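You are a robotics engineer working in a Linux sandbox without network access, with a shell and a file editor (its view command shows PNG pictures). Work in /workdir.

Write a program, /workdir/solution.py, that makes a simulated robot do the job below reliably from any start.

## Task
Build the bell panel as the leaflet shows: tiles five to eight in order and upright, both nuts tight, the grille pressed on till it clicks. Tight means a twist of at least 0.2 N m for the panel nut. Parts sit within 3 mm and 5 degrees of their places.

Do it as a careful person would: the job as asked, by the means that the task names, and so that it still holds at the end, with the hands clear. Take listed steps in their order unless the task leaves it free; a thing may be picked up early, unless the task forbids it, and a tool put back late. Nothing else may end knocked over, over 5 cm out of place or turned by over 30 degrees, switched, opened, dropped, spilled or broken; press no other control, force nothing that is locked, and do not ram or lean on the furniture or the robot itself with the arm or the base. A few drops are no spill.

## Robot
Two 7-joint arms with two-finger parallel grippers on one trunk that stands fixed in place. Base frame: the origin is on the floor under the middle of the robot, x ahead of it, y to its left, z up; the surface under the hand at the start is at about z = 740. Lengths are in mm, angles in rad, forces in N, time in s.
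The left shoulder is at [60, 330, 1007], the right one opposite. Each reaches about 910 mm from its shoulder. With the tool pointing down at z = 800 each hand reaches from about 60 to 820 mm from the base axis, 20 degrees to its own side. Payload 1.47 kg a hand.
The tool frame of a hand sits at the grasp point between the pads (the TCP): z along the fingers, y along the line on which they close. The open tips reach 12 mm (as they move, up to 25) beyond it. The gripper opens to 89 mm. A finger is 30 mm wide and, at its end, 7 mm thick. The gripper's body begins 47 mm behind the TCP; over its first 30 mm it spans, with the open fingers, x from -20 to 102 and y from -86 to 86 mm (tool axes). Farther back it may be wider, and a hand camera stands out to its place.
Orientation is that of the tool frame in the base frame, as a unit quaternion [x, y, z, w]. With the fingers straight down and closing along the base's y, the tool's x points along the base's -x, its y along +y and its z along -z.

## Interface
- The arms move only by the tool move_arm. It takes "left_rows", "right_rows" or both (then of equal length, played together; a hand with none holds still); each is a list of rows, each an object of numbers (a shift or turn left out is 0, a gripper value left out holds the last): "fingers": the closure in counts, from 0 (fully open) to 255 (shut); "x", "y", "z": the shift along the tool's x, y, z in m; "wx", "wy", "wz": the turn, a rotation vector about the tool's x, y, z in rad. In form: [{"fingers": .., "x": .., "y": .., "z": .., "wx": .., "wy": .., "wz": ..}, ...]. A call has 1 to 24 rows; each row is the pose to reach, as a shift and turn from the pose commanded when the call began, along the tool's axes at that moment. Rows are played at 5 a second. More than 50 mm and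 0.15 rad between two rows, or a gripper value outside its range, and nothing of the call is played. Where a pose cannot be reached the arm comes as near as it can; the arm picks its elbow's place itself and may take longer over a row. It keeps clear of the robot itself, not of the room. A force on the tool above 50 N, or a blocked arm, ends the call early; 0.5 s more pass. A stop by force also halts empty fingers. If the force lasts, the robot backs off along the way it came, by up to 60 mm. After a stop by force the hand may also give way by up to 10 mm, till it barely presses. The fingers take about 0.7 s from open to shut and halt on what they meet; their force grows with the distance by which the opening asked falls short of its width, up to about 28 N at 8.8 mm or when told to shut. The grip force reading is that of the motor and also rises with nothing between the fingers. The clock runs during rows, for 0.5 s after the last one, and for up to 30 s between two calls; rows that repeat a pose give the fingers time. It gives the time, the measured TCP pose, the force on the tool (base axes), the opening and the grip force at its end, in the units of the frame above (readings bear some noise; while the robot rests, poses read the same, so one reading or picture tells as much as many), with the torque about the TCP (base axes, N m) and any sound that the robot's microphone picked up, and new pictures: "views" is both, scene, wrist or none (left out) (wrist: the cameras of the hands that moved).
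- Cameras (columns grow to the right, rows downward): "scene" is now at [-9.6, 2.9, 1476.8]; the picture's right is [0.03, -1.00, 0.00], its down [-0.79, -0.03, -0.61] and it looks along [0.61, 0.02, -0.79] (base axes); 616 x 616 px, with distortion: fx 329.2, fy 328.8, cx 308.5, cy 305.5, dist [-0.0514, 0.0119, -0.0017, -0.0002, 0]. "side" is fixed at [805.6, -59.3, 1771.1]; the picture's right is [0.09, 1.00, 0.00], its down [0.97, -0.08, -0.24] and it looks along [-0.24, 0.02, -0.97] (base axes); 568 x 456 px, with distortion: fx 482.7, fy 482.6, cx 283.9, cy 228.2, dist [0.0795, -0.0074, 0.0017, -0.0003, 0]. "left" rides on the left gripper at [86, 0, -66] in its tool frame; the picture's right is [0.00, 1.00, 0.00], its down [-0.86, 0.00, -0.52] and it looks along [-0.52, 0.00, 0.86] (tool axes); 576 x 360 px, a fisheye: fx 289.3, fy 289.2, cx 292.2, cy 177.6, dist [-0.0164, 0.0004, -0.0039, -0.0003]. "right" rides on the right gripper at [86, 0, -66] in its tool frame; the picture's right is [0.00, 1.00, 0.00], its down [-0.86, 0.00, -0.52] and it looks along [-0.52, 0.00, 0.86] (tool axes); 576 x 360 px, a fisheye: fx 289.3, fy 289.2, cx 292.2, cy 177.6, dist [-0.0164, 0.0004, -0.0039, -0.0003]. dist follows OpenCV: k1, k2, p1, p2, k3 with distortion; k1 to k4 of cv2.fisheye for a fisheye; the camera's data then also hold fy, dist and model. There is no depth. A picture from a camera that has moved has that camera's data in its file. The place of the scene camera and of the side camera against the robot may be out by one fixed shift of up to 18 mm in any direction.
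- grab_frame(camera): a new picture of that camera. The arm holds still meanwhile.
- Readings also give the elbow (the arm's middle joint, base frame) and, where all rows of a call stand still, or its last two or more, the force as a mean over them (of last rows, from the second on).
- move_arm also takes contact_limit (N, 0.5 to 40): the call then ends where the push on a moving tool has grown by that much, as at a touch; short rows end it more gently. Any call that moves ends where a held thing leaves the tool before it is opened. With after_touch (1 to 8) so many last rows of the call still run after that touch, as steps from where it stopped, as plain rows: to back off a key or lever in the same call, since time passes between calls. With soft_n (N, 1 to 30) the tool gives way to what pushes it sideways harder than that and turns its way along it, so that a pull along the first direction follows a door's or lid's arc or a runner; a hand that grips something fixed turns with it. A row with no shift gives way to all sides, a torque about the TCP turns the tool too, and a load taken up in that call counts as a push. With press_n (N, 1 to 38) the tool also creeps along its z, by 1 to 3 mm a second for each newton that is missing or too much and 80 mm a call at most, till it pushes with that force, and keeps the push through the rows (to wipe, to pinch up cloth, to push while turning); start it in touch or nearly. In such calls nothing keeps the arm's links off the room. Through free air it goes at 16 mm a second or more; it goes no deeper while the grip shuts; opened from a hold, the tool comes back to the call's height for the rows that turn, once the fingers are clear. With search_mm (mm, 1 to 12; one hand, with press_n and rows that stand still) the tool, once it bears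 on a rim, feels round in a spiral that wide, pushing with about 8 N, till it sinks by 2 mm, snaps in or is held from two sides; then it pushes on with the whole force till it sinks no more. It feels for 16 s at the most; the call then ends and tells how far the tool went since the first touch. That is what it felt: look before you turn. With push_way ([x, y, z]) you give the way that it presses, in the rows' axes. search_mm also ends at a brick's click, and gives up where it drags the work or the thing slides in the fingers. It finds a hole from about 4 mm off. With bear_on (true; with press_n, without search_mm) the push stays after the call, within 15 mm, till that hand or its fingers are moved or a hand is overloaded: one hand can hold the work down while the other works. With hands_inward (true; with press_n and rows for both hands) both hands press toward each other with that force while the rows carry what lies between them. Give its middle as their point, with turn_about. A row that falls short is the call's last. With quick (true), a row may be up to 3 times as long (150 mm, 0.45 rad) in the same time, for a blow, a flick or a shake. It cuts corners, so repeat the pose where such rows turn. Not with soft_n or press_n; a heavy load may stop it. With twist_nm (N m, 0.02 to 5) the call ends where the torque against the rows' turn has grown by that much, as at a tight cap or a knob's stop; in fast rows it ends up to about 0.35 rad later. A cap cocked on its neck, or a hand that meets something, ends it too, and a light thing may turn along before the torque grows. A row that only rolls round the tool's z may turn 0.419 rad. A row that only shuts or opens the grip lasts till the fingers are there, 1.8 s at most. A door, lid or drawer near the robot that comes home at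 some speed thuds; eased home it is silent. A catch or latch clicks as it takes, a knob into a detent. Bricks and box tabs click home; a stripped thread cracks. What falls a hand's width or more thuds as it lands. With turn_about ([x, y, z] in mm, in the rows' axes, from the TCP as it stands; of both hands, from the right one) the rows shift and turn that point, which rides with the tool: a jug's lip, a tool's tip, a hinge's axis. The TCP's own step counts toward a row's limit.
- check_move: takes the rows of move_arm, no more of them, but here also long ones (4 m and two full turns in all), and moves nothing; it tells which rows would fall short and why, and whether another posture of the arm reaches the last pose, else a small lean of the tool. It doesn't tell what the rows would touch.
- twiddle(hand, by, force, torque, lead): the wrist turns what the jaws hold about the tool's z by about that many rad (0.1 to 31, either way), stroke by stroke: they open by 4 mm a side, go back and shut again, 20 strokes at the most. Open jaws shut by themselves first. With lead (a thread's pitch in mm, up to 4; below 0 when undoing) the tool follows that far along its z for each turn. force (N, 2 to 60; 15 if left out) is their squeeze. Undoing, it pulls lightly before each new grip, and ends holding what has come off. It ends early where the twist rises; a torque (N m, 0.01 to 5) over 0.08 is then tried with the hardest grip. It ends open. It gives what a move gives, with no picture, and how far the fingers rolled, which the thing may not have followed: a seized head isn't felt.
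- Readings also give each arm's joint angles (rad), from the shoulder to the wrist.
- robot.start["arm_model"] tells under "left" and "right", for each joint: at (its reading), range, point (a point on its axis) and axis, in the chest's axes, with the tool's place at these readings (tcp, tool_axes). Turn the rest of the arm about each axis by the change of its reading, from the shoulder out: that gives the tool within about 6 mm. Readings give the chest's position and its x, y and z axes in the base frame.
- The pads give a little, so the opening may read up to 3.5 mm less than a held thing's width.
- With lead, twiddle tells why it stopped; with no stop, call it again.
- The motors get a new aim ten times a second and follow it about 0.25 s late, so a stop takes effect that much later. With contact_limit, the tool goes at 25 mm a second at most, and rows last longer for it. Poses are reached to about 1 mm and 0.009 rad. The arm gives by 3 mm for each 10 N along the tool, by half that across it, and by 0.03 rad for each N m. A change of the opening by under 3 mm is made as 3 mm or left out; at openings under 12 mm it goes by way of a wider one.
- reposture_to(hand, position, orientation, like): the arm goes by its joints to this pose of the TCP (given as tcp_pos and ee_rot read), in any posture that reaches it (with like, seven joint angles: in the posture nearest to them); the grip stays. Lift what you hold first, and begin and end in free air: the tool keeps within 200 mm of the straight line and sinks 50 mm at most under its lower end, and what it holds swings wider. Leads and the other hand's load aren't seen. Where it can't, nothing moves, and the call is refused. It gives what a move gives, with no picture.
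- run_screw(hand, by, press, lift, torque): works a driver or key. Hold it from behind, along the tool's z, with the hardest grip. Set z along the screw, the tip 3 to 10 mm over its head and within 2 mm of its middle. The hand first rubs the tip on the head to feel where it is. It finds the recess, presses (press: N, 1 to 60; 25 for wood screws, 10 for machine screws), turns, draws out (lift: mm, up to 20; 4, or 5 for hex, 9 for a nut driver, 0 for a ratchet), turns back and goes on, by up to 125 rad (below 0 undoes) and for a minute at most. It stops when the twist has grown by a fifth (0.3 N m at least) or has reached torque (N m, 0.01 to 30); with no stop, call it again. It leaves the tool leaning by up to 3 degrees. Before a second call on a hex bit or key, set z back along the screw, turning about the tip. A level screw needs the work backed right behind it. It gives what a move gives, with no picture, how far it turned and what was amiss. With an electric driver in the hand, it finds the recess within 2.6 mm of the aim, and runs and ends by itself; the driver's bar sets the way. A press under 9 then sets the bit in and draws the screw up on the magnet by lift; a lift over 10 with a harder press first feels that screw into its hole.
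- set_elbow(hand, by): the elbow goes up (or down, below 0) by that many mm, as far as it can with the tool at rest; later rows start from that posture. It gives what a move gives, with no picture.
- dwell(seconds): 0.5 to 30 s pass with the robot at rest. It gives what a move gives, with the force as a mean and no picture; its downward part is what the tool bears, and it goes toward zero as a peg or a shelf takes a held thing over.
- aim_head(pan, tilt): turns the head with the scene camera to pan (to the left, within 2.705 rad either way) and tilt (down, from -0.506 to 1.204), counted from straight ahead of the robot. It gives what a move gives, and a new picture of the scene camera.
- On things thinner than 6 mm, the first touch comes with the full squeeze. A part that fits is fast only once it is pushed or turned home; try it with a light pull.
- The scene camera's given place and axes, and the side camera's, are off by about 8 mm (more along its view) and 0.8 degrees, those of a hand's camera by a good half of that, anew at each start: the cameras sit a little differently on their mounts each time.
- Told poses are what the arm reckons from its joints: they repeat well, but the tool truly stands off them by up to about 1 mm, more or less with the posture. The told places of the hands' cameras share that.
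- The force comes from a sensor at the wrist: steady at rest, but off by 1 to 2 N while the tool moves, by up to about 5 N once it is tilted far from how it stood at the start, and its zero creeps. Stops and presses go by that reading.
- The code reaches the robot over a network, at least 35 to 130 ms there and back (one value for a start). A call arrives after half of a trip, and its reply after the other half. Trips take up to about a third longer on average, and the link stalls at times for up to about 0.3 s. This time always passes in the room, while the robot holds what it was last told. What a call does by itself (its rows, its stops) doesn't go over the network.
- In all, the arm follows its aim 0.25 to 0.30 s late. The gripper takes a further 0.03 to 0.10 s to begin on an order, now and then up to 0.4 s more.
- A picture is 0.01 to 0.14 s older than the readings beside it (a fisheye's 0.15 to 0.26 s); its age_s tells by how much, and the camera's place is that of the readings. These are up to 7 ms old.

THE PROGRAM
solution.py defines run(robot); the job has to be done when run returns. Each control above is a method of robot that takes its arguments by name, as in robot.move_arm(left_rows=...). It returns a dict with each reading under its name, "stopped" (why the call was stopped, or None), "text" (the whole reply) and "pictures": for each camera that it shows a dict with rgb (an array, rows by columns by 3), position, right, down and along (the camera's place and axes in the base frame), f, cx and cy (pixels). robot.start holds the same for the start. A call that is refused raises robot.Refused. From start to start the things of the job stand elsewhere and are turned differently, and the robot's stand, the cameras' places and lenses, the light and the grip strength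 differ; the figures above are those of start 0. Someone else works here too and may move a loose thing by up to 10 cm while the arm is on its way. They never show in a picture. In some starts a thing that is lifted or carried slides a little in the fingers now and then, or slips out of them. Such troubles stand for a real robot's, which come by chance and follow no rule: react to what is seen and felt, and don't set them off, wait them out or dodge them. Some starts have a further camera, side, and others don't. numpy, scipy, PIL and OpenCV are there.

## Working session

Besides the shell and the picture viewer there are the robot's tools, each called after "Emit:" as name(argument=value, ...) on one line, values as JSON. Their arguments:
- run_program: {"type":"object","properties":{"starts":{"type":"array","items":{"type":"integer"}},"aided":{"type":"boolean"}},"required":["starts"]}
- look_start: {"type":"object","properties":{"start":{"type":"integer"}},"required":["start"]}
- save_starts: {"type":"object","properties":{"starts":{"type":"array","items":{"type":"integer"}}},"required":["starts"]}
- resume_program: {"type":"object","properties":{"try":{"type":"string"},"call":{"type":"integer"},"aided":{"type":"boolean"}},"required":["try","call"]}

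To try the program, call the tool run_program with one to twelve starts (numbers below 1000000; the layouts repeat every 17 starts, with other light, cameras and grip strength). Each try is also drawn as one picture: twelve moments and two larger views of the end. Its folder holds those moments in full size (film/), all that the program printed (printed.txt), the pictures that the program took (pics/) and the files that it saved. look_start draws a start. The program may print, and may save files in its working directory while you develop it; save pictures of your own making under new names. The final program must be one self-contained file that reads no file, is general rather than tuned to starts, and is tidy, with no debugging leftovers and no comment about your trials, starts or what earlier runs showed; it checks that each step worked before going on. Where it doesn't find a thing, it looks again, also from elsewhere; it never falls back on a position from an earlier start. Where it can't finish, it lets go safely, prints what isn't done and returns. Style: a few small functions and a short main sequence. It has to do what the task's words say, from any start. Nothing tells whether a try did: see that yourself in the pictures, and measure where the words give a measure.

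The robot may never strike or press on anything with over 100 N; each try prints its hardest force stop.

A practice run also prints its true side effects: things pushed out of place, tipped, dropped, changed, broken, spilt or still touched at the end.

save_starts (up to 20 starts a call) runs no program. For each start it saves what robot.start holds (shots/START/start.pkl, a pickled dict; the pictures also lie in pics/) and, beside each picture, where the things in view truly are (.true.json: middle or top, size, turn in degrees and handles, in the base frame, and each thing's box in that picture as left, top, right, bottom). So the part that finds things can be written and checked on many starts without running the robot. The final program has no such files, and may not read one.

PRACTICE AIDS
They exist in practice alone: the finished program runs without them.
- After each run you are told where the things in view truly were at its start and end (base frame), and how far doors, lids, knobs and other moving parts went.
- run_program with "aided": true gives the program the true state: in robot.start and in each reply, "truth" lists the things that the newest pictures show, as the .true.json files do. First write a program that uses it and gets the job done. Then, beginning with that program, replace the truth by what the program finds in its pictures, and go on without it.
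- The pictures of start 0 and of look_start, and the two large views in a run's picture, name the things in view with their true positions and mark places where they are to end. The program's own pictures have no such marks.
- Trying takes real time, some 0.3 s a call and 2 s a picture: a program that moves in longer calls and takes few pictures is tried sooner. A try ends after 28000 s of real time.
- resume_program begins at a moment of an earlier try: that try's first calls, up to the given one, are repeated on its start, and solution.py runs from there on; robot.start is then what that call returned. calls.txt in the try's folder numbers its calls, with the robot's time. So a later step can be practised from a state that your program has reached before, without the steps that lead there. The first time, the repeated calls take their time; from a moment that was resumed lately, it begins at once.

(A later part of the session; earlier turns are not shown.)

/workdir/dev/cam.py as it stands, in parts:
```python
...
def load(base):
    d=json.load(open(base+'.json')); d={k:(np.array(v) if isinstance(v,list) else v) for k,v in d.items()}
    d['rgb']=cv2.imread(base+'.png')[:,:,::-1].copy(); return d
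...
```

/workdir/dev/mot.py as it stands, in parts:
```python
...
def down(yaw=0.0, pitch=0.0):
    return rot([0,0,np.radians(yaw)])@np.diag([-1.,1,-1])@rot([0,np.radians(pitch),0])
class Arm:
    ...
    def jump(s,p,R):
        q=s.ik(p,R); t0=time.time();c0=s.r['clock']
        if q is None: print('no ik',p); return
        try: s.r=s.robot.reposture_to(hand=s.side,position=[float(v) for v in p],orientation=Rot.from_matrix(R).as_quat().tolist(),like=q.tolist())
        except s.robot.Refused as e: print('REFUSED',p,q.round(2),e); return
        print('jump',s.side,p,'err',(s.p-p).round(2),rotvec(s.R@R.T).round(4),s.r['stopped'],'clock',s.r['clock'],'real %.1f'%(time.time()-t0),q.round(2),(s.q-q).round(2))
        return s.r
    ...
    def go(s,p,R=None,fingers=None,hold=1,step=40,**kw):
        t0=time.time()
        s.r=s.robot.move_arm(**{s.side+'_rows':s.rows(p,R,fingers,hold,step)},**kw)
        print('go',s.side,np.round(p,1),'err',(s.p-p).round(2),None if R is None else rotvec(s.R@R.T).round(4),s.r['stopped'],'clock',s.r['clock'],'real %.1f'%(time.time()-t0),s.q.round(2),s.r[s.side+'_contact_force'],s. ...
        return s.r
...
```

```bash
cd /workdir; ls; ls dev runs; cat dev/mot.py; cat dev/cam.py
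```

```text
dev
pics
runs
shots
solution.py
start0
summ.py
dev:
__pycache__
boards.py
calib_dev.py
cam.py
geo.py
kin.py
mont.py
mot.py
parts4.pkl
shapes_dev.py

runs:
002_start0
003_start0
004_start0
005_start4
006_start17
006_start18
006_start19
006_start20
006_start21
006_start22
import numpy as np, cv2, time
from scipy.spatial.transform import Rotation as Rot
def rot(v): return cv2.Rodrigues(np.asarray(v,float))[0]
def rotvec(R): return Rot.from_matrix(R).as_rotvec()
def down(yaw=0.0, pitch=0.0):
    return rot([0,0,np.radians(yaw)])@np.diag([-1.,1,-1])@rot([0,np.radians(pitch),0])
class Arm:
    def __init__(s,robot,side):
        s.robot,s.side=robot,side; s.r=robot.start; s.m=robot.start['arm_model'][side]
        s.chest=np.array(robot.start['chest position']); s.sign=1 if side=='left' else -1
    @property
    def p(s): return np.array(s.r[s.side+'_tcp_pos'])
    @property
    def R(s): return Rot.from_quat(s.r[s.side+'_ee_rot']).as_matrix()
    @property
    def q(s): return np.array(s.r[s.side+'_joint angles'])
    def fk(s,q):
        m=s.m;R=np.eye(3);t=s.chest.copy();pts=[];ax=[]
        for a,p,d in zip(np.array(m['axis']),np.array(m['point']),np.array(q)-m['at']):
            pts.append(R@p+t);ax.append(R@a); r=rot(a*d); t=t+R@(p-r@p); R=R@r
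        return R@m['tcp']+t,R@np.array(m['tool_axes']).T,np.array(pts),np.array(ax)
    def ik(s,p,R):
        p=np.array(p,float); w=p-247*R[:,2]-s.chest-s.m['point'][0]
        az=np.arctan2(w[1],w[0]); roll=np.arctan2(R[1,0],R[0,0])-az
        q=np.array([-s.sign*az,0.1,0,2.0,0,0.9,s.sign*((roll+np.pi)%(2*np.pi)-np.pi)])
        for it in range(60):
            t,Rq,pts,ax=s.fk(q); e=np.r_[(p-t)/200,rotvec(R@Rq.T)]
            if np.linalg.norm(e)<1e-3: break
            J=np.c_[np.cross(ax,t-pts)/200,ax].T; J[:,2]=0
            dq=J.T@np.linalg.solve(J@J.T+1e-3*np.eye(6),e); q+=dq*min(1,0.4/np.abs(dq).max())
        else: return None
        q[6]=(q[6]+np.pi)%(2*np.pi)-np.pi
        return q
    def jump(s,p,R):
        q=s.ik(p,R); t0=time.time();c0=s.r['clock']
        if q is None: print('no ik',p); return
        try: s.r=s.robot.reposture_to(hand=s.side,position=[float(v) for v in p],orientation=Rot.from_matrix(R).as_quat().tolist(),like=q.tolist())
        except s.robot.Refused as e: print('REFUSED',p,q.round(2),e); return
        print('jump',s.side,p,'err',(s.p-p).round(2),rotvec(s.R@R.T).round(4),s.r['stopped'],'clock',s.r['clock'],'real %.1f'%(time.time()-t0),q.round(2),(s.q-q).round(2))
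        return s.r
    def rows(s,p,R,fingers=None,hold=1,step=40):
        d=s.R.T@(np.array(p,float)-s.p); w=rotvec(s.R.T@(s.R if R is None else R))
        n=max(1,int(np.ceil(max(np.linalg.norm(d)/step,np.linalg.norm(w)/0.14))))
        rows=[]
        for i in list(range(1,n+1))+[n]*hold:
            row=dict(zip(('x','y','z','wx','wy','wz'),map(float,[*(d*i/n/1000),*(w*i/n)])))
            if fingers is not None: row['fingers']=fingers
            rows.append(row)
        return rows
    def go(s,p,R=None,fingers=None,hold=1,step=40,**kw):
        t0=time.time()
        s.r=s.robot.move_arm(**{s.side+'_rows':s.rows(p,R,fingers,hold,step)},**kw)
        print('go',s.side,np.round(p,1),'err',(s.p-p).round(2),None if R is None else rotvec(s.R@R.T).round(4),s.r['stopped'],'clock',s.r['clock'],'real %.1f'%(time.time()-t0),s.q.round(2),s.r[s.side+'_contact_force'],s.r[s.side+'_opening'])
        return s.r
    def view(s,target,yaw,pitch,dist):
        R=down(yaw,pitch); along=R@np.array([-0.5173,0,0.8558]); aim=R@rot([0,0.17,0])@np.array([-0.5173,0,0.8558])
        p=np.array(target)-aim*dist-R@np.array([86,0,-66.])
        if s.jump(p.round(1),R) is None: return
        t0=time.time(); s.robot.dwell(seconds=0.5); t1=time.time(); r=s.robot.grab_frame(camera=s.side); print('   view',target,yaw,pitch,dist,'real',round(t1-t0,1),round(time.time()-t1,1),s.p,s.r["clock"],r["text"][:80]); return r
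import numpy as np, cv2, json
def load(base):
    d=json.load(open(base+'.json')); d={k:(np.array(v) if isinstance(v,list) else v) for k,v in d.items()}
    d['rgb']=cv2.imread(base+'.png')[:,:,::-1].copy(); return d
def K(p): return np.array([[p['f'],0,p['cx']],[0,p.get('fy',p['f']),p['cy']],[0,0,1.]])
def Rm(p): return np.array([p['right'],p['down'],p['along']])
def ray(p,uv):
    uv=np.array(uv,float).reshape(-1,1,2)
    if p['model']=='fisheye': n=cv2.fisheye.undistortPoints(uv,K(p),np.array(p['dist'],float))
    else: n=cv2.undistortPoints(uv,K(p),np.array(p['dist'],float))
    n=n.reshape(-1,2); d=np.c_[n,np.ones(len(n))]@Rm(p)
    return d/np.linalg.norm(d,axis=1,keepdims=True)
def proj(p,X):
    c=(np.array(X,float).reshape(-1,3)-p['position'])@Rm(p).T
    if p['model']=='fisheye':
        r=np.hypot(c[:,0],c[:,1]); th=np.arctan2(r,c[:,2]); k=p['dist']
        td=th*(1+k[0]*th**2+k[1]*th**4+k[2]*th**6+k[3]*th**8); s=td/np.maximum(r,1e-9)
        return np.c_[p['cx']+p['f']*c[:,0]*s,p['cy']+p['fy']*c[:,1]*s]
    return cv2.projectPoints(c,np.zeros(3),np.zeros(3),K(p),np.array(p['dist'],float))[0].reshape(-1,2)
def tri(obs):
    A=np.zeros((3,3));b=np.zeros(3)
    for p,uv in obs:
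        d=ray(p,uv)[0];M=np.eye(3)-np.outer(d,d);A+=M;b+=M@p['position']
    return np.linalg.solve(A,b)
def onz(p,uv,z):
    d=ray(p,uv); return p['position']+d*((z-p['position'][2])/d[:,2:3])
def ortho(p,cx,cy,z,hw,hh,s):
    # picture right = -y, up = +x
    u,v=np.meshgrid(np.arange(int(2*hw*s)),np.arange(int(2*hh*s)))
    X=np.c_[cx+hh-v.ravel()/s,cy+hw-u.ravel()/s,np.full(u.size,z)]
    m=proj(p,X).astype(np.float32).reshape(*u.shape,2)
    return cv2.remap(p['rgb'][:,:,::-1].copy(),m[...,0],m[...,1],cv2.INTER_CUBIC)
def grid(im,s,step=10):
    h,w=im.shape[:2]
    for k in range(-30,31):
        x=int(w/2+k*step*s);y=int(h/2+k*step*s)
        for j in range(-30,31): cv2.circle(im,(x,int(h/2+j*step*s)),2 if k%5 or j%5 else 4,(255,0,255),-1)
    return im
```

```bash
cd /workdir; cat solution.py; cat dev/geo.py; cat dev/calib_dev.py; cat summ.py
```

```text
import sys,json,pickle; sys.path.insert(0,'/workdir/dev')
from mot import *
def spin(A,c,log,tag):
    sh=A.chest+A.m['point'][0]; az=np.degrees(np.arctan2(c[1]-sh[1],c[0]-sh[0]))
    rolls=[-135,-45,45,135]
    if A.q[6]*A.sign>0: rolls=rolls[::-1]
    for i,r in enumerate(rolls):
        R=down(az+180+r)
        if i==0:
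            if A.jump(np.round(c,1),R) is None: return
            rows=[dict(z=0.0)]
        else:
            d=np.radians(r-rolls[i-1]); rows=[dict(wz=-d*k/4) for k in (1,2,3,4,4,4)]
        A.r=A.robot.move_arm(**{A.side+'_rows':rows},views='wrist')
        if A.r['stopped']: print('STOP',A.r['stopped'])
        log.append(dict(tag=tag,side=A.side,pic=A.r['pictures'][A.side],p=A.p,R=A.R,q=A.q,opening=A.r[A.side+'_opening'],truth=A.r['truth']))
def run(robot):
    L,R=Arm(robot,'left'),Arm(robot,'right')
    T=robot.start['truth']; T=T['things'] if isinstance(T,dict) else T
    T=list({(t['name'],tuple(t['centre'])):t for t in T}.values())
    pl=[t for t in T if t['name']=='bell face plate'][0]['centre']; bx,by=pl[0]+95,pl[1]
    log=[]
    for A,B in ((L,R),(R,L)):
        B.jump([290,by+B.sign*320,1000],down(B.sign*60))
        spin(A,[bx-20,by+A.sign*190,1000],log,'survey')
        for t in T:
            c=np.array(t['centre'])
            if 'size' not in t or t['size'][0]>100: continue
            mine=('tile' in t['name'] or 'button' in t['name'])==(A is L)
            if not mine: continue
            c[0]=min(c[0],bx+150); c[2]=832; sh=A.chest+A.m['point'][0]; d=(c-sh)[:2]; n=np.linalg.norm(d)
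            if n>690: c[:2]=sh[:2]+d*690/n
            spin(A,c,log,t)
        A.go(A.p+[0,0,80])
    pickle.dump(dict(log=log,T=T,start=robot.start),open('log.pkl','wb'))
from cam import *
import glob,sys
from scipy.optimize import least_squares
def rot(v): return cv2.Rodrigues(np.asarray(v,float))[0]
def rect(cx,cy,w,h,z,n=8):
    t=(np.arange(n)+.5)/n*.8-.4;P=[];T=[]
    for s in(-1,1):
        P+=[np.c_[cx+t*w,np.full(n,cy+s*h/2),np.full(n,z)],np.c_[np.full(n,cx+s*w/2),cy+t*h,np.full(n,z)]]
        T+=[np.tile([1,0,0.],(n,1)),np.tile([0,1,0.],(n,1))]
    return np.vstack(P),np.vstack(T)
def circ(cx,cy,d,z,n=24):
    a=np.arange(n)*2*np.pi/n
    return np.c_[cx+d/2*np.cos(a),cy+d/2*np.sin(a),np.full(n,z)],np.c_[-np.sin(a),np.cos(a),0*a]
def join(L): return np.vstack([a for a,b in L]),np.vstack([b for a,b in L])
def corrected(p,g):
    q=dict(p);R=Rm(p);q['position']=p['position']+R.T@np.array([g['tx'],g['ty'],g['tz']])
    R=rot(np.array([g['rx'],g['ry'],g['rz']])/1000).T@R;q['right'],q['down'],q['along']=R
    q['f']=p['f']+g['df'];q['fy']=p['fy']+g['df'];q['cx']=p['cx']+g['dcx'];q['cy']=p['cy']+g['dcy'];q['dist']=p['dist']+np.array([g['dk']/1000,0,0,0]);return q
def measure(p,P,T,reach):
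    uv=proj(p,P);t=proj(p,P+T*.3)-uv;t/=np.linalg.norm(t,axis=1,keepdims=True)+1e-9;n=np.c_[-t[:,1],t[:,0]]
    s=np.arange(-reach-1,reach+1.01,.5)
    im=p.setdefault('sm',cv2.GaussianBlur(p['rgb'].astype(np.float32),(0,0),.7))
    prof=0
    for k in(-1,0,1):
        m=(uv[:,None]+k*t[:,None]+s[None,:,None]*n[:,None]).astype(np.float32)
        prof=prof+cv2.remap(im,m[...,0],m[...,1],cv2.INTER_CUBIC)/3
    g=np.linalg.norm(prof[:,2:]-prof[:,:-2],axis=2);s=s[1:-1]
    pk=(g[:,1:-1]>=g[:,2:])&(g[:,1:-1]>=g[:,:-2])
    sc=np.where(pk,np.minimum(g[:,1:-1],25)*np.exp(-.5*(s[1:-1]/reach)**2*2),0);i=sc.argmax(1)+1;r=np.arange(len(i))
    a,b,c=g[r,i-1],g[r,i],g[r,i+1];off=s[i]+.25*(a-c)/np.minimum(a-2*b+c,-1e-6)
    ok=(sc.max(1)>4)&(uv[:,0]>12)&(uv[:,0]<564)&(uv[:,1]>3)&(uv[:,1]<357)
    fing=(uv[:,1]>225)&(((uv[:,0]>70)&(uv[:,0]<195))|((uv[:,0]>390)&(uv[:,0]<510)))
    return uv+n*off[:,None],n,ok&~fing
def bundle(pics,model,g,fixed=(),reaches=(8,5,3,2,1.5,1.5),show=None):
    keys=[k for k in g if k not in fixed]
    for reach in reaches:
        obs=[]
        for p in pics:
            q=corrected(p,g);P,T=model(g,q);obs.append(measure(q,P,T,reach)+(q,))
        def res(x):
            h=dict(g,**dict(zip(keys,x)));out=[]
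            for p,(m,n,ok,q) in zip(pics,obs):
                out.append(((proj(corrected(p,h),model(h,q)[0])-m)*n).sum(1)[ok])
            return np.concatenate(out+[(x-x0)*.01])
        x0=np.array([g[k] for k in keys],float)
        r=least_squares(res,x0,loss='cauchy',f_scale=reach/5,max_nfev=12);g=dict(g,**dict(zip(keys,r.x)))
        print(reach,len(r.fun),np.median(np.abs(r.fun)).round(3))
    print({k:round(float(v),2) for k,v in g.items()})
    if show:
        ims=[]
        for p in pics[:show]:
            q=corrected(p,g);im=cv2.resize(p['rgb'][:,:,::-1],None,fx=3,fy=3,interpolation=cv2.INTER_CUBIC)
            for u in proj(q,model(g,q)[0]): cv2.circle(im,tuple(((u+.5)*3-.5).round().astype(int)),1,(255,0,255),-1)
            ims.append(im)
        cv2.imwrite('../pics/m0.png',np.vstack(ims))
    return g
def place(PT,x,y,z,yaw):
    R=rot([0,0,np.radians(yaw)]);return PT[0]@R.T+[x,y,z],PT[1]@R.T
if __name__=='__main__':
    def model(g,q):
        c=[rect(0,0,g['W'],g['H'],0,30),circ(0,g['sy'],g['sd'],0,40),rect(0,g['ly'],g['lw'],g['lh'],0)]
        p=[rect(0,0,g['pW'],g['pH'],0,30),rect(0,g['ply'],g['plw'],g['plh'],0),circ(0,g['py'],g['ci'],g['ch'],40),circ(0,g['py'],g['co'],g['ch'],40)]
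        for s in(-1,1):
            p+=[circ(s*g['hx'],g['hy'],g['hd'],0,12)]
            for x in(g['x1'],g['x2']):
                c+=[rect(s*x,g['ty_'],g['tw'],g['th'],0),circ(s*x,g['by'],g['bd'],0)]
                p+=[rect(s*x,g['ty_'],g['ptw'],g['pth'],0),circ(s*x,g['by'],g['pbd'],0)]
        return join([place(join(c),g['X'],g['Y'],g['Z'],g['A']),place(join(p),g['pX'],g['pY'],g['pZ'],g['pA'])])
    g=dict(tx=0,ty=0,tz=4,rx=0,ry=0,rz=0,df=0,dcx=0,dcy=0,dk=0,X=585,Y=0,Z=776,A=-90,pX=435,pY=0,pZ=765,pA=-90,
      W=274,H=100,pW=274,pH=100,sy=-6,sd=41.2,ly=36,lw=33,lh=13,ply=36,plw=34,plh=14,py=-6,ci=42,co=49,ch=12,hx=122,hy=0,hd=7,x1=52,x2=90,ty_=20,tw=27.2,th=21.2,by=-22,bd=21.2,ptw=28,pth=22,pbd=17.6)
    pics=[load(f[:-4]) for f in sorted(glob.glob('../runs/004_start0/pics/0*_right.png'))[1:19]]
    pose='tx ty tz rx ry rz X Y Z A pX pY pZ pA'.split()
    g=bundle(pics,model,g,[k for k in g if k not in pose],(9,6,4,3))
    g=bundle(pics,model,g,['df','dcx','dcy','dk'],(3,2,1.5))
    g=bundle(pics,model,g,[],(1.5,1.5),2)
from geo import *
import pickle,os
def panel(g,q):
    c=[rect(0,0,274,100,0,30),circ(0,-6,41.2,0,40),rect(0,36,33.2,13.2,0)]
    p=[rect(0,0,274,100,0,30),rect(0,36,34.4,14.4,0),circ(0,-6,42,12,40),circ(0,-6,49,12,40)]
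    for s in(-1,1):
        for x in(52,90):
            c+=[rect(s*x,20,27.2,21.2,0),circ(s*x,-22,21.2,0)]
            p+=[rect(s*x,20,28.4,22.4,0),circ(s*x,-22,18,0)]
    return join(c),join(p)
C,P=panel(0,0)
def model(g,q): return join([place(C,g['X'],g['Y'],776,g['A']),place(P,g['pX'],g['pY'],764,g['pA'])])
def calib(pics,cx,cy):
    g=dict(tx=0,ty=0,tz=0,rx=0,ry=0,rz=0,df=0,dcx=0,dcy=0,dk=0,X=cx,Y=cy,A=-90,pX=cx-150,pY=cy,pA=-90)
    return bundle(pics,model,g,['df','dcx','dcy','dk'],(10,8,6,4,2,1.5))
if __name__=='__main__':
    d='../runs/005_start4/';log=json.load(open(d+'log.json'));out=[]
    for side in('left','right'):
        pics=[load(f[:-4]) for f in sorted(glob.glob(d+f'pics/*_{side}.png'))[1:]]
        tag=[next((t for t,pos in log if np.allclose(pos,p['position'])),None) for p in pics]
        g=calib([p for p,t in zip(pics,tag) if t is None],485,-50)
        out+=[(t,corrected(p,g)) for p,t in zip(pics,tag) if t]
    pickle.dump(out,open('parts4.pkl','wb'))
    rows={}
    for t,p in out:
        u=proj(p,[t['centre']])[0].round().astype(int);h=56 if t['size'][0]<39 else 84
        im=cv2.getRectSubPix(p['rgb'][:,:,::-1].copy(),(2*h,2*h),tuple(map(float,u)))[::-1,::-1]
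        rows.setdefault((t['name'],t['tilt']),[]).append(cv2.resize(im,(320,320),interpolation=cv2.INTER_CUBIC))
    print({k:len(v) for k,v in rows.items()})
    R=[np.hstack(v+[v[0]*0]*(6-len(v))) for v in rows.values()]
    cv2.imwrite('../pics/m0.png',np.vstack(R[:4]));cv2.imwrite('../pics/m1.png',np.vstack(R[4:]))
import pickle,json,glob,sys
for i in map(int,sys.argv[1:]):
    s=pickle.load(open(f'shots/{i}/start.pkl','rb'))
    print('==',i,s['left_tcp_pos'],s['right_tcp_pos'],s.get('head pan, tilt'),list(s['pictures']), s['pictures']['scene']['position'])
    seen={}
    for f in glob.glob(f'shots/{i}/pics/*.true.json'):
        for t in json.load(open(f))['things']:
            seen[(t['name'],tuple(t.get('centre',t.get('top',[]))))]=t
    out=[]
    for k in sorted(seen):
        t=seen[k]
        if 'yaw' not in t: out.append(str(t)); continue
        out.append('%s %s y%d%s'%(t['name'].replace('bell ','').replace('flat ','').replace('panel ','').replace(' tile','').replace('brown work ',''),[int(v) for v in t['centre']],t['yaw'],' T%d'%t['tilt'] if t['tilt'] else ''))
    print('   ','; '.join(out))
```

```bash
cd /workdir; python summ.py 0 1 2 3 4 5 6 7 8 9 10 11 12 13 14 15 16 | cut -c1-900
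```

```text
== 0 [370.1, 127.5, 1104.7] [425.2, -182.3, 1038.0] [0.031, 0.909] ['scene', 'right', 'left', 'side'] [  -9.6    2.9 1476.8]
    button [427, 382, 750] y178 T90; button [458, 303, 765] y-175; button [526, 277, 765] y-151; button [646, 239, 765] y13; face plate [435, 0, 768] y-90; case [585, 0, 774] y-90; board [530, 0, 750] y-90; door speaker [629, -231, 763] y46; eight [446, 166, 763] y83; five [383, 343, 763] y142; seven [672, -8, 763] y57; six [497, 212, 763] y34; lamp [634, -379, 752] y165; nut [428, -250, 758] y131; nut [481, -343, 758] y-72; speaker grille [519, -206, 758] y178
== 1 [397.8, 236.5, 1035.5] [384.8, -73.4, 1102.2] None ['scene', 'right', 'left', 'side'] [ 663.2   85.9 1810.5]
    button [379, 431, 750] y-175 T90; button [434, 306, 765] y61; button [508, 391, 765] y68; button [533, 245, 765] y-166; face plate [385, 50, 768] y-90; case [535, 50, 774] y-90; board [480, 50, 750] y-90; door speaker [322, -281, 763] y-76; eight [364, 299, 763] y-6; five [340, 365, 763] y72; seven [621, 111, 763] y26; six [538, 290, 763] y23; lamp [588, -213, 763] y-122; nut [309, -116, 749] y15 T31; nut [615, -292, 758] y-140; speaker grille [456, -247, 758] y-16
== 2 [440.7, 424.5, 1093.5] [388.6, -46.2, 1100.6] None ['scene', 'right', 'left', 'side'] [ 597.9  -39.6 1770.7]
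    button [343, 352, 765] y119; button [490, 419, 765] y33; button [516, 462, 765] y51; button [606, 381, 765] y-9; face plate [385, 150, 768] y-90; door speaker [652, -132, 758] y79 T27; eight [614, 242, 763] y-85; five [319, 526, 753] y-124 T90; seven [582, 336, 763] y134; six [672, 491, 753] y-20 T90; {'name': 'letter box door of flat 8', 'centre': [342.0, -446.0, 1007.0], 'handles': [[319.0, -427.0, 990.0]], 'moves': 'turns', 'axis': [0.0, 0.0, -1.0], 'pivot': [475.0, -445.0, 954.0], 'now': 0.0, 'shut_open': [0.0, 88.0]}; {'name': 'letter flap of flat 8', 'centre': [342.0, -446.0, 1040.0], 'handles': [[342.0, -445.0, 1034.0]], 'moves': 'turns', 'axis': [-1.0, 0.0, 0.0], 'pivot': [475.0, -446.0, 1054.0], 'now': -0.0, 'shut_open': [0.0, 80.0]}; lamp [576, -195, 763] y-56; nut [438, -197, 758] y95; nut [466, -135, 758] y-80; speaker grille [324, -168, 758] y-103
== 3 [424.3, 184.1, 1033.6] [425.6, -182.2, 1025.2] None ['scene', 'right', 'left', 'side'] [ 711.  -260.9 2058. ]
    button [476, 231, 765] y-84; button [544, 207, 765] y165; button [571, 280, 765] y104; button [620, 289, 765] y97; face plate [385, -50, 768] y-90; case [535, -50, 774] y-90; board [480, -50, 750] y-90; door speaker [630, -272, 763] y-14; eight [364, 187, 763] y59; five [295, 133, 750] y-20 T90; seven [628, 148, 763] y73; six [662, 49, 753] y130 T90; lamp [561, -365, 763] y-95; nut [455, -306, 758] y144; nut [512, -277, 758] y47; speaker grille [315, -236, 756] y-111 T23
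== 4 [433.7, 161.7, 1014.5] [429.2, -173.6, 1046.5] None ['scene', 'right', 'left', 'side'] [ 416.2   87.2 2148.7]
    button [285, 287, 765] y0; button [391, 310, 753] y10; button [511, 222, 765] y59; button [572, 38, 765] y112; face plate [335, -50, 768] y-90; case [485, -50, 774] y-90; board [430, -50, 750] y-90; door speaker [549, -276, 763] y-143; eight [494, 324, 750] y-164 T90; five [473, 122, 763] y140; seven [245, 176, 750] y-75 T90; six [286, 154, 763] y-8; lamp [461, -416, 746] y-179 T90; nut [490, -226, 758] y-122; nut [604, -119, 753] y91 T90; speaker grille [323, -311, 758] y0
== 5 [379.4, 265.1, 1097.1] [383.9, -79.5, 1066.1] None ['scene', 'right', 'left', 'side'] [ 377.3  -70.6 1776.2]
    button [556, 246, 765] y64; button [576, 396, 765] y22; button [644, 399, 765] y-180; button [693, 336, 765] y-96; face plate [485, 50, 768] y-90; case [635, 50, 774] y-90; board [580, 50, 750] y-90; door speaker [749, -246, 759] y19 T33; eight [731, -64, 763] y-75; five [486, 249, 763] y-40; seven [512, 381, 763] y82; six [390, 294, 750] y66 T90; lamp [635, -318, 752] y-175; nut [410, -287, 749] y-110 T30; nut [733, -122, 758] y166; speaker grille [490, -217, 758] y-61
== 6 [384.4, 258.2, 1074.7] [461.5, -24.3, 1030.5] None ['scene', 'right', 'left', 'side'] [ 102.5 -586.  1200.7]
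    button [328, 499, 749] y-90 T106; button [553, 479, 765] y-18; button [569, 334, 765] y58; button [688, 463, 765] y35; face plate [435, 150, 768] y-90; case [585, 150, 774] y-90; board [530, 150, 750] y-90; door speaker [417, -211, 758] y158 T28; eight [414, 428, 763] y-68; five [601, 524, 753] y159 T90; seven [670, 225, 763] y93; six [520, 321, 763] y39; lamp [597, -168, 763] y-54; nut [485, -152, 758] y-173; nut [670, -3, 758] y-135; speaker grille [506, -87, 758] y19
== 7 [387.7, 252.8, 1056.6] [432.2, -166.4, 1056.8] None ['scene', 'right', 'left', 'side'] [ 606.7  126.6 2146.5]
    button [443, 344, 765] y-172; button [491, 243, 765] y-34; button [534, 167, 765] y142; button [556, 326, 765] y58; face plate [435, 0, 768] y-90; case [585, 0, 774] y-90; board [530, 0, 750] y-90; door speaker [507, -282, 763] y102; eight [471, 190, 763] y173; five [538, 211, 763] y80; seven [653, 385, 750] y-10 T90; six [393, 193, 763] y3; lamp [590, -368, 752] y-14; nut [487, -183, 758] y117; nut [561, -236, 758] y4; speaker grille [438, -355, 756] y95 T23
== 8 [417.4, 198.6, 1077.0] [452.0, -99.9, 1015.1] None ['scene', 'right', 'left', 'side'] [ 270.8 -181.  2121.3]
    button [532, 306, 765] y-119; button [583, 347, 765] y-122; button [708, -26, 765] y176; button [717, 301, 765] y41; face plate [485, 50, 768] y-90; case [635, 50, 774] y-90; board [580, 50, 750] y-90; door speaker [427, -187, 763] y-163; eight [611, 267, 763] y28; five [677, 431, 753] y-85 T90; seven [764, 54, 753] y-68 T90; six [651, 321, 763] y-40; lamp [620, -324, 746] y140 T90; nut [551, -128, 758] y117; nut [614, -183, 758] y-75; speaker grille [750, -158, 755] y110 T19
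== 9 [432.5, 363.7, 1060.4] [462.7, 3.3, 1056.6] None ['scene', 'right', 'left', 'side'] [ 580.2   68.4 1774.8]
    button [461, 470, 765] y95; button [524, 530, 750] y178 T90; button [553, 313, 765] y-174; button [577, 487, 765] y30; face plate [385, 150, 768] y-90; case [535, 150, 774] y-90; board [480, 150, 750] y-90; door speaker [602, -31, 763] y61; eight [631, 82, 763] y5; five [502, 354, 763] y7; seven [400, 341, 763] y-76; six [325, 439, 763] y2; lamp [476, -166, 763] y85; nut [498, -31, 758] y86; nut [627, 27, 758] y88; speaker grille [335, -193, 755] y157 T20
== 10 [517.8, 339.1, 1041.5] [380.2, -93.4, 1092.3] None ['scene', 'right', 'left', 'side'] [ 591.2 -159.9 1758.1]
    button [321, 215, 765] y178; button [440, 437, 749] y42 T100; button [453, 264, 765] y-133; button [574, 271, 765] y5; face plate [335, 50, 768] y-90; case [485, 50, 774] y-90; board [430, 50, 750] y-90; door speaker [577, -67, 763] y54; eight [587, 359, 763] y-1; five [605, 429, 753] y-110 T90; seven [378, 272, 763] y105; six [493, 351, 763] y-107; lamp [440, -295, 763] y-4; nut [292, -262, 758] y-161; nut [368, -198, 758] y95; speaker grille [268, -174, 758] y1 T26
== 11 [374.4, 271.2, 1105.5] [443.6, -131.8, 1052.7] None ['scene', 'right', 'left', 'side'] [ 676.1 -603.2 1578.8]
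    button [495, 366, 765] y-15; button [595, 295, 765] y98; button [675, 348, 765] y30; button [687, 64, 765] y148; face plate [435, 50, 768] y-90; case [585, 50, 774] y-90; board [530, 50, 750] y-90; door speaker [686, -233, 763] y40; eight [442, 265, 763] y43; five [596, 229, 763] y105; seven [380, 362, 763] y-156; six [679, 191, 763] y-93; lamp [553, -320, 746] y49 T90; nut [422, -165, 758] y-1; nut [680, -24, 758] y-74; speaker grille [361, -246, 755] y101 T20
== 12 [379.7, 265.7, 1105.7] [382.0, -85.9, 1088.7] None ['scene', 'right', 'left', 'side'] [ 217.9  -23.2 1775.8]
    button [230, 378, 749] y-42 T103; button [417, 322, 765] y-132; button [543, 319, 765] y-107; button [552, 239, 765] y-137; face plate [335, 50, 768] y-90; case [485, 50, 774] y-90; board [430, 50, 750] y-90; door speaker [577, -277, 763] y81; eight [572, 27, 763] y-156; five [358, 289, 763] y-70; seven [272, 301, 763] y140; six [573, 361, 763] y85; lamp [445, -279, 763] y-49; nut [303, -193, 758] y96; nut [483, -132, 758] y175; speaker grille [333, -264, 758] y156
== 13 [454.5, 441.6, 1091.4] [461.8, 27.5, 1027.9] None ['scene', 'right', 'left', 'side'] [ 764.4  -34.7 2086.8]
    button [299, 487, 750] y0 T90; button [421, 435, 765] y63; button [484, 374, 765] y-66; button [578, 221, 765] y-85; face plate [335, 100, 768] y-90; case [485, 100, 774] y-90; board [430, 100, 750] y-90; door speaker [559, -85, 763] y31; eight [242, 306, 753] y22 T90; five [346, 427, 763] y-170; seven [583, 446, 763] y-127; six [459, 336, 763] y-92; lamp [497, -189, 763] y2; nut [308, -194, 758] y136; nut [367, -154, 758] y-70; speaker grille [584, -239, 755] y115 T18
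== 14 [404.7, 224.5, 1027.4] [445.1, -127.5, 1055.1] [-0.089, 0.977] ['scene', 'right', 'left', 'side'] [ -15.3   -7.7 1470.8]
    button [325, 172, 765] y-41; button [475, 342, 749] y-179 T100; button [519, 294, 765] y49; button [605, 295, 765] y-8; face plate [385, -50, 768] y-90; case [535, -50, 774] y-90; board [480, -50, 750] y-90; door speaker [415, -248, 763] y114; eight [454, 125, 763] y-161; five [375, 224, 763] y-44; seven [675, 92, 750] y83 T90; six [371, 119, 763] y-95; lamp [515, -385, 763] y-147; nut [357, -399, 758] y134; nut [424, -322, 758] y-166; speaker grille [523, -265, 758] y-15
== 15 [200.0, 588.0, 1079.3] [461.2, -37.0, 1002.9] None ['scene', 'right', 'left', 'side'] [ 175.1  249.7 1825.2]
    button [410, 370, 753] y-6; button [468, 329, 765] y12; button [556, 274, 765] y-18; button [603, 397, 765] y-81; face plate [485, 100, 768] y-90; case [635, 100, 774] y-90; board [580, 100, 750] y-90; door speaker [736, 131, 763] y-119; eight [470, 277, 763] y28; five [479, 397, 763] y132; seven [695, 349, 763] y159; six [715, 275, 763] y-121; lamp [628, -221, 763] y144; nut [440, -221, 758] y-94; nut [505, -144, 758] y-144; speaker grille [744, -20, 757] y-101 T25
== 16 [360.4, 154.5, 1100.2] [416.4, -202.7, 1071.0] None ['scene', 'right', 'left', 'side'] [ 143.2 -647.9 1883.8]
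    button [410, 336, 753] y106; button [448, 174, 765] y-13; button [604, 270, 765] y-165; button [708, 144, 765] y-176; face plate [485, 0, 768] y-90; door speaker [499, -290, 763] y177; eight [533, 170, 763] y-55; five [621, 331, 763] y-113; seven [453, 238, 763] y104; six [498, 303, 763] y-67; {'name': 'letter box door of flat 8', 'centre': [442.0, -596.0, 1007.0], 'handles': [[419.0, -577.0, 990.0]], 'moves': 'turns', 'axis': [0.0, 0.0, -1.0], 'pivot': [575.0, -595.0, 954.0], 'now': 0.0, 'shut_open': [0.0, 88.0]}; {'name': 'letter flap of flat 8', 'centre': [442.0, -596.0, 1040.0], 'handles': [[442.0, -595.0, 1034.0]], 'moves': 'turns', 'axis': [-1.0, 0.0, 0.0], 'pivot': [575.0, -596.0, 1054.0], 'now': -0.0, 'shut_open': [0.0, 80.0]}; lamp [654, -254, 763] y163; nut [446, -221, 758] y-26; nut [574, -198, 758] y-25; speaker grille [743, -293, 757] y-172 T25
```

View /workdir/start0/pics/000_side.png

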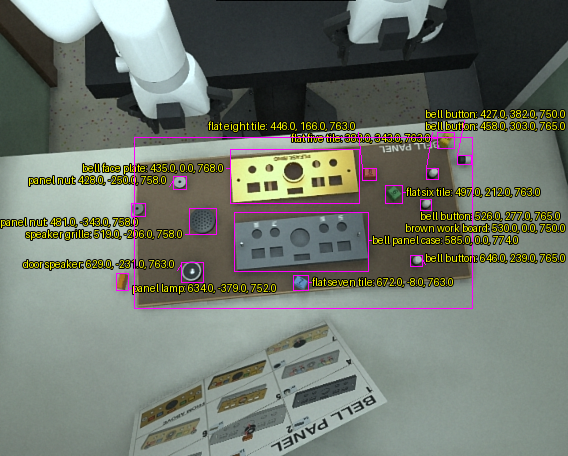

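```bash
cd /workdir; ls pics | head -50; ls runs/002_start0/pics | head -80; cat dev/mont.py; python - <<'E'
import pickle
d=pickle.load(open('runs/006_start17/log.pkl','rb'))
for t in d['T']: print(t)
print(d['start']['arm_model']['left'])
E
```

```text
m0.png
m1.png
000_left.json
000_left.png
000_right.json
000_right.png
000_scene.json
000_scene.png
000_side.json
000_side.png
002_right.json
002_right.png
003_right.json
003_right.png
005_right.json
005_right.png
006_right.json
006_right.png
007_right.json
007_right.png
009_right.json
009_right.png
010_right.json
010_right.png
011_right.json
011_right.png
012_right.json
012_right.png
014_right.json
014_right.png
015_right.json
015_right.png
016_right.json
016_right.png
018_right.json
018_right.png
019_right.json
019_right.png
022_left.json
022_left.png
023_left.json
023_left.png
024_left.json
024_left.png
026_left.json
026_left.png
028_left.json
028_left.png
030_left.json
030_left.png
033_left.json
033_left.png
035_left.json
035_left.png
038_left.json
038_left.png
040_left.json
040_left.png
042_left.json
042_left.png
import sys,cv2,numpy as np
# usage: mont.py out cols scale files...
out,cols,sc=sys.argv[1],int(sys.argv[2]),float(sys.argv[3])
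ims=[]
for f in sys.argv[4:]:
    im=cv2.imread(f)
    if 'left' in f or 'right' in f: im=im[::-1,::-1].copy()
    im=cv2.resize(im,None,fx=sc,fy=sc,interpolation=cv2.INTER_CUBIC if sc>1 else cv2.INTER_AREA)
    cv2.putText(im,f.split('/')[-1][:-4],(5,18),0,0.6,(255,0,255),2); ims.append(im)
H=max(i.shape[0] for i in ims);W=max(i.shape[1] for i in ims)
ims=[np.pad(i,((0,H-i.shape[0]),(0,W-i.shape[1]),(0,0))) for i in ims]
while len(ims)%cols: ims.append(np.zeros_like(ims[0]))
cv2.imwrite(out,np.vstack([np.hstack(ims[i:i+cols]) for i in range(0,len(ims),cols)]))
{'name': 'door speaker', 'centre': [629.0, -231.0, 763.0], 'size': [40.0, 40.0, 22.0], 'yaw': 46.0, 'tilt': 0, 'foot_top_z': [752.0, 774.0]}
{'name': 'panel lamp', 'centre': [634.0, -379.0, 752.0], 'size': [32.0, 12.0, 23.0], 'yaw': 165.0, 'tilt': 0, 'foot_top_z': [740.0, 763.0]}
{'name': 'flat five tile', 'centre': [383.0, 343.0, 763.0], 'size': [26.0, 20.0, 23.0], 'yaw': 142.0, 'tilt': 0, 'foot_top_z': [752.0, 775.0]}
{'name': 'bell button', 'centre': [526.0, 277.0, 765.0], 'size': [20.0, 20.0, 26.0], 'yaw': -151.0, 'tilt': 0, 'foot_top_z': [752.0, 777.0]}
{'name': 'flat six tile', 'centre': [497.0, 212.0, 763.0], 'size': [26.0, 20.0, 23.0], 'yaw': 34.0, 'tilt': 0, 'foot_top_z': [752.0, 775.0]}
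{'name': 'bell button', 'centre': [458.0, 303.0, 765.0], 'size': [20.0, 20.0, 26.0], 'yaw': -175.0, 'tilt': 0, 'foot_top_z': [752.0, 777.0]}
{'name': 'flat seven tile', 'centre': [672.0, -8.0, 763.0], 'size': [26.0, 20.0, 23.0], 'yaw': 57.0, 'tilt': 0, 'foot_top_z': [752.0, 775.0]}
{'name': 'bell button', 'centre': [427.0, 382.0, 750.0], 'size': [20.0, 20.0, 26.0], 'yaw': 178.0, 'tilt': 90, 'foot_top_z': [738.0, 762.0]}
{'name': 'flat eight tile', 'centre': [446.0, 166.0, 763.0], 'size': [26.0, 20.0, 23.0], 'yaw': 83.0, 'tilt': 0, 'foot_top_z': [752.0, 775.0]}
{'name': 'bell button', 'centre': [646.0, 239.0, 765.0], 'size': [20.0, 20.0, 26.0], 'yaw': 13.0, 'tilt': 0, 'foot_top_z': [752.0, 777.0]}
{'name': 'bell face plate', 'centre': [435.0, 0.0, 768.0], 'size': [274.0, 100.0, 16.0], 'yaw': -90.0, 'tilt': 0, 'foot_top_z': [760.0, 776.0]}
{'name': 'panel nut', 'centre': [428.0, -250.0, 758.0], 'size': [26.0, 26.0, 13.0], 'yaw': 131.0, 'tilt': 0, 'foot_top_z': [752.0, 765.0]}
{'name': 'panel nut', 'centre': [481.0, -343.0, 758.0], 'size': [26.0, 26.0, 13.0], 'yaw': -72.0, 'tilt': 0, 'foot_top_z': [752.0, 765.0]}
{'name': 'speaker grille', 'centre': [519.0, -206.0, 758.0], 'size': [56.0, 56.0, 12.0], 'yaw': 178.0, 'tilt': 0, 'foot_top_z': [752.0, 764.0]}
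{'name': 'brown work board', 'centre': [530.0, 0.0, 750.0], 'size': [700.0, 320.0, 20.0], 'yaw': -90.0, 'tilt': 0, 'foot_top_z': [740.0, 760.0]}
{'name': 'bell panel case', 'centre': [585.0, 0.0, 774.0], 'size': [274.0, 100.0, 45.0], 'yaw': -90.0, 'tilt': 0, 'foot_top_z': [752.0, 797.0]}
{'at': [0.69953, -0.22934, -0.23527, 2.00748, -0.05341, 1.35647, -2.66041], 'range': [[-3.05433, 3.05433], [-2.02458, 2.05949], [-3.05433, 3.05433], [-0.05236, 3.15905], [-3.05433, 3.05433], [-1.65806, 3.10669], [-3.05433, 3.05433]], 'point': [[60.0, 330.0, 0.0], [60.0, 330.0, 0.0], [9.1, 372.9, 285.3], [55.0, 350.2, 296.9], [368.1, 191.3, 300.1], [368.1, 191.3, 300.1], [435.5, 156.0, 203.2]], 'axis': [[0.0, 0.0, -1.0], [0.6439, 0.7651, 0.0], [0.1739, -0.1463, -0.9738], [0.4524, 0.8902, -0.053], [-0.8662, 0.4528, 0.2116], [0.4631, 0.8863, -0.0008], [-0.0006, 0.0013, 1.0]], 'slides': [False, False, False, False, False, False, False], 'tcp': [435.6, 155.8, 53.4], 'tool_axes': [[-1.0, 0.0002, -0.0006], [0.0002, 1.0, -0.0013], [0.0006, -0.0013, -1.0]]}
```

```bash
cd /workdir; cat > solution.py <<'E'
import sys,json,pickle; sys.path.insert(0,'/workdir/dev')
from mot import *
import builtins
LOG=open('log.txt','w')
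def pr(*a): builtins_print(*a,file=LOG,flush=True)
builtins_print=builtins.print; builtins.print=pr
def run(robot):
    L,R=Arm(robot,'left'),Arm(robot,'right')
    L.jump([290,320,1000],down(60))
    R.jump([440,-150,830],down(0))
    for f in (0,60,110,150,180,200,220,255):
        R.go([440,-150,790],down(0),fingers=f,hold=4)
        r=R.go([440,-150,755],down(0),contact_limit=2,step=4)
        print(f,r['right_opening'],R.p,r['right_contact_force'],r['text'][:100])
        r=robot.dwell(seconds=0.5); print('   dwell',r['right_tcp_pos'],r['right_contact_force']); R.r=r
    R.go([440,-150,830],down(0))
E
```

```text
(no output)
```

Emit:
run_program(starts=[0], aided=true)

```text
start 0: the program ran to its end; ended at 37 s after 27 calls; force stops 0; side effects: none; picture: runs/007_start0/film.png
truly, at the start (base frame, mm): door speaker middle [629.0, -231.0, 763.0], turned 46.0 degrees; panel lamp middle [634.0, -379.0, 752.0], turned 165.0 degrees; flat five tile middle [383.0, 343.0, 763.0], turned 142.0 degrees; bell button middle [526.0, 277.0, 765.0], turned -151.0 degrees; flat six tile middle [497.0, 212.0, 763.0], turned 34.0 degrees; bell button middle [458.0, 303.0, 765.0], turned -175.0 degrees; flat seven tile middle [672.0, -8.0, 763.0], turned 57.0 degrees; bell button middle [427.0, 382.0, 750.0], turned 178.0 degrees; flat eight tile middle [446.0, 166.0, 763.0], turned 83.0 degrees; bell button middle [646.0, 239.0, 765.0], turned 13.0 degrees; bell face plate middle [435.0, 0.0, 768.0], turned -90.0 degrees; panel nut middle [428.0, -250.0, 758.0], turned 131.0 degrees; panel nut middle [481.0, -343.0, 758.0], turned -72.0 degrees; speaker grille middle [519.0, -206.0, 758.0], turned 178.0 degrees; brown work board middle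 [530.0, 0.0, 750.0], turned -90.0 degrees; bell panel case middle [585.0, 0.0, 774.0], turned -90.0 degrees
truly, at the end (base frame, mm): door speaker middle [629.0, -231.0, 763.0], turned 46.0 degrees; panel lamp middle [634.0, -379.0, 752.0], turned 165.0 degrees; flat five tile middle [383.0, 343.0, 763.0], turned 142.0 degrees; bell button middle [526.0, 277.0, 765.0], turned -151.0 degrees; flat six tile middle [497.0, 212.0, 763.0], turned 34.0 degrees; bell button middle [458.0, 303.0, 765.0], turned -175.0 degrees; flat seven tile middle [672.0, -8.0, 763.0], turned 57.0 degrees; bell button middle [427.0, 382.0, 750.0], turned 178.0 degrees; flat eight tile middle [446.0, 166.0, 763.0], turned 83.0 degrees; bell button middle [646.0, 239.0, 765.0], turned 13.0 degrees; bell face plate middle [435.0, 0.0, 768.0], turned -89.0 degrees; panel nut middle [428.0, -250.0, 758.0], turned 131.0 degrees; panel nut middle [481.0, -343.0, 758.0], turned -72.0 degrees; speaker grille middle [519.0, -206.0, 758.0], turned 178.0 degrees; brown work board middle [530.0, 0.0, 750.0], turned -90.0 degrees; bell panel case middle [585.0, 0.0, 774.0], turned -90.0 degrees
```

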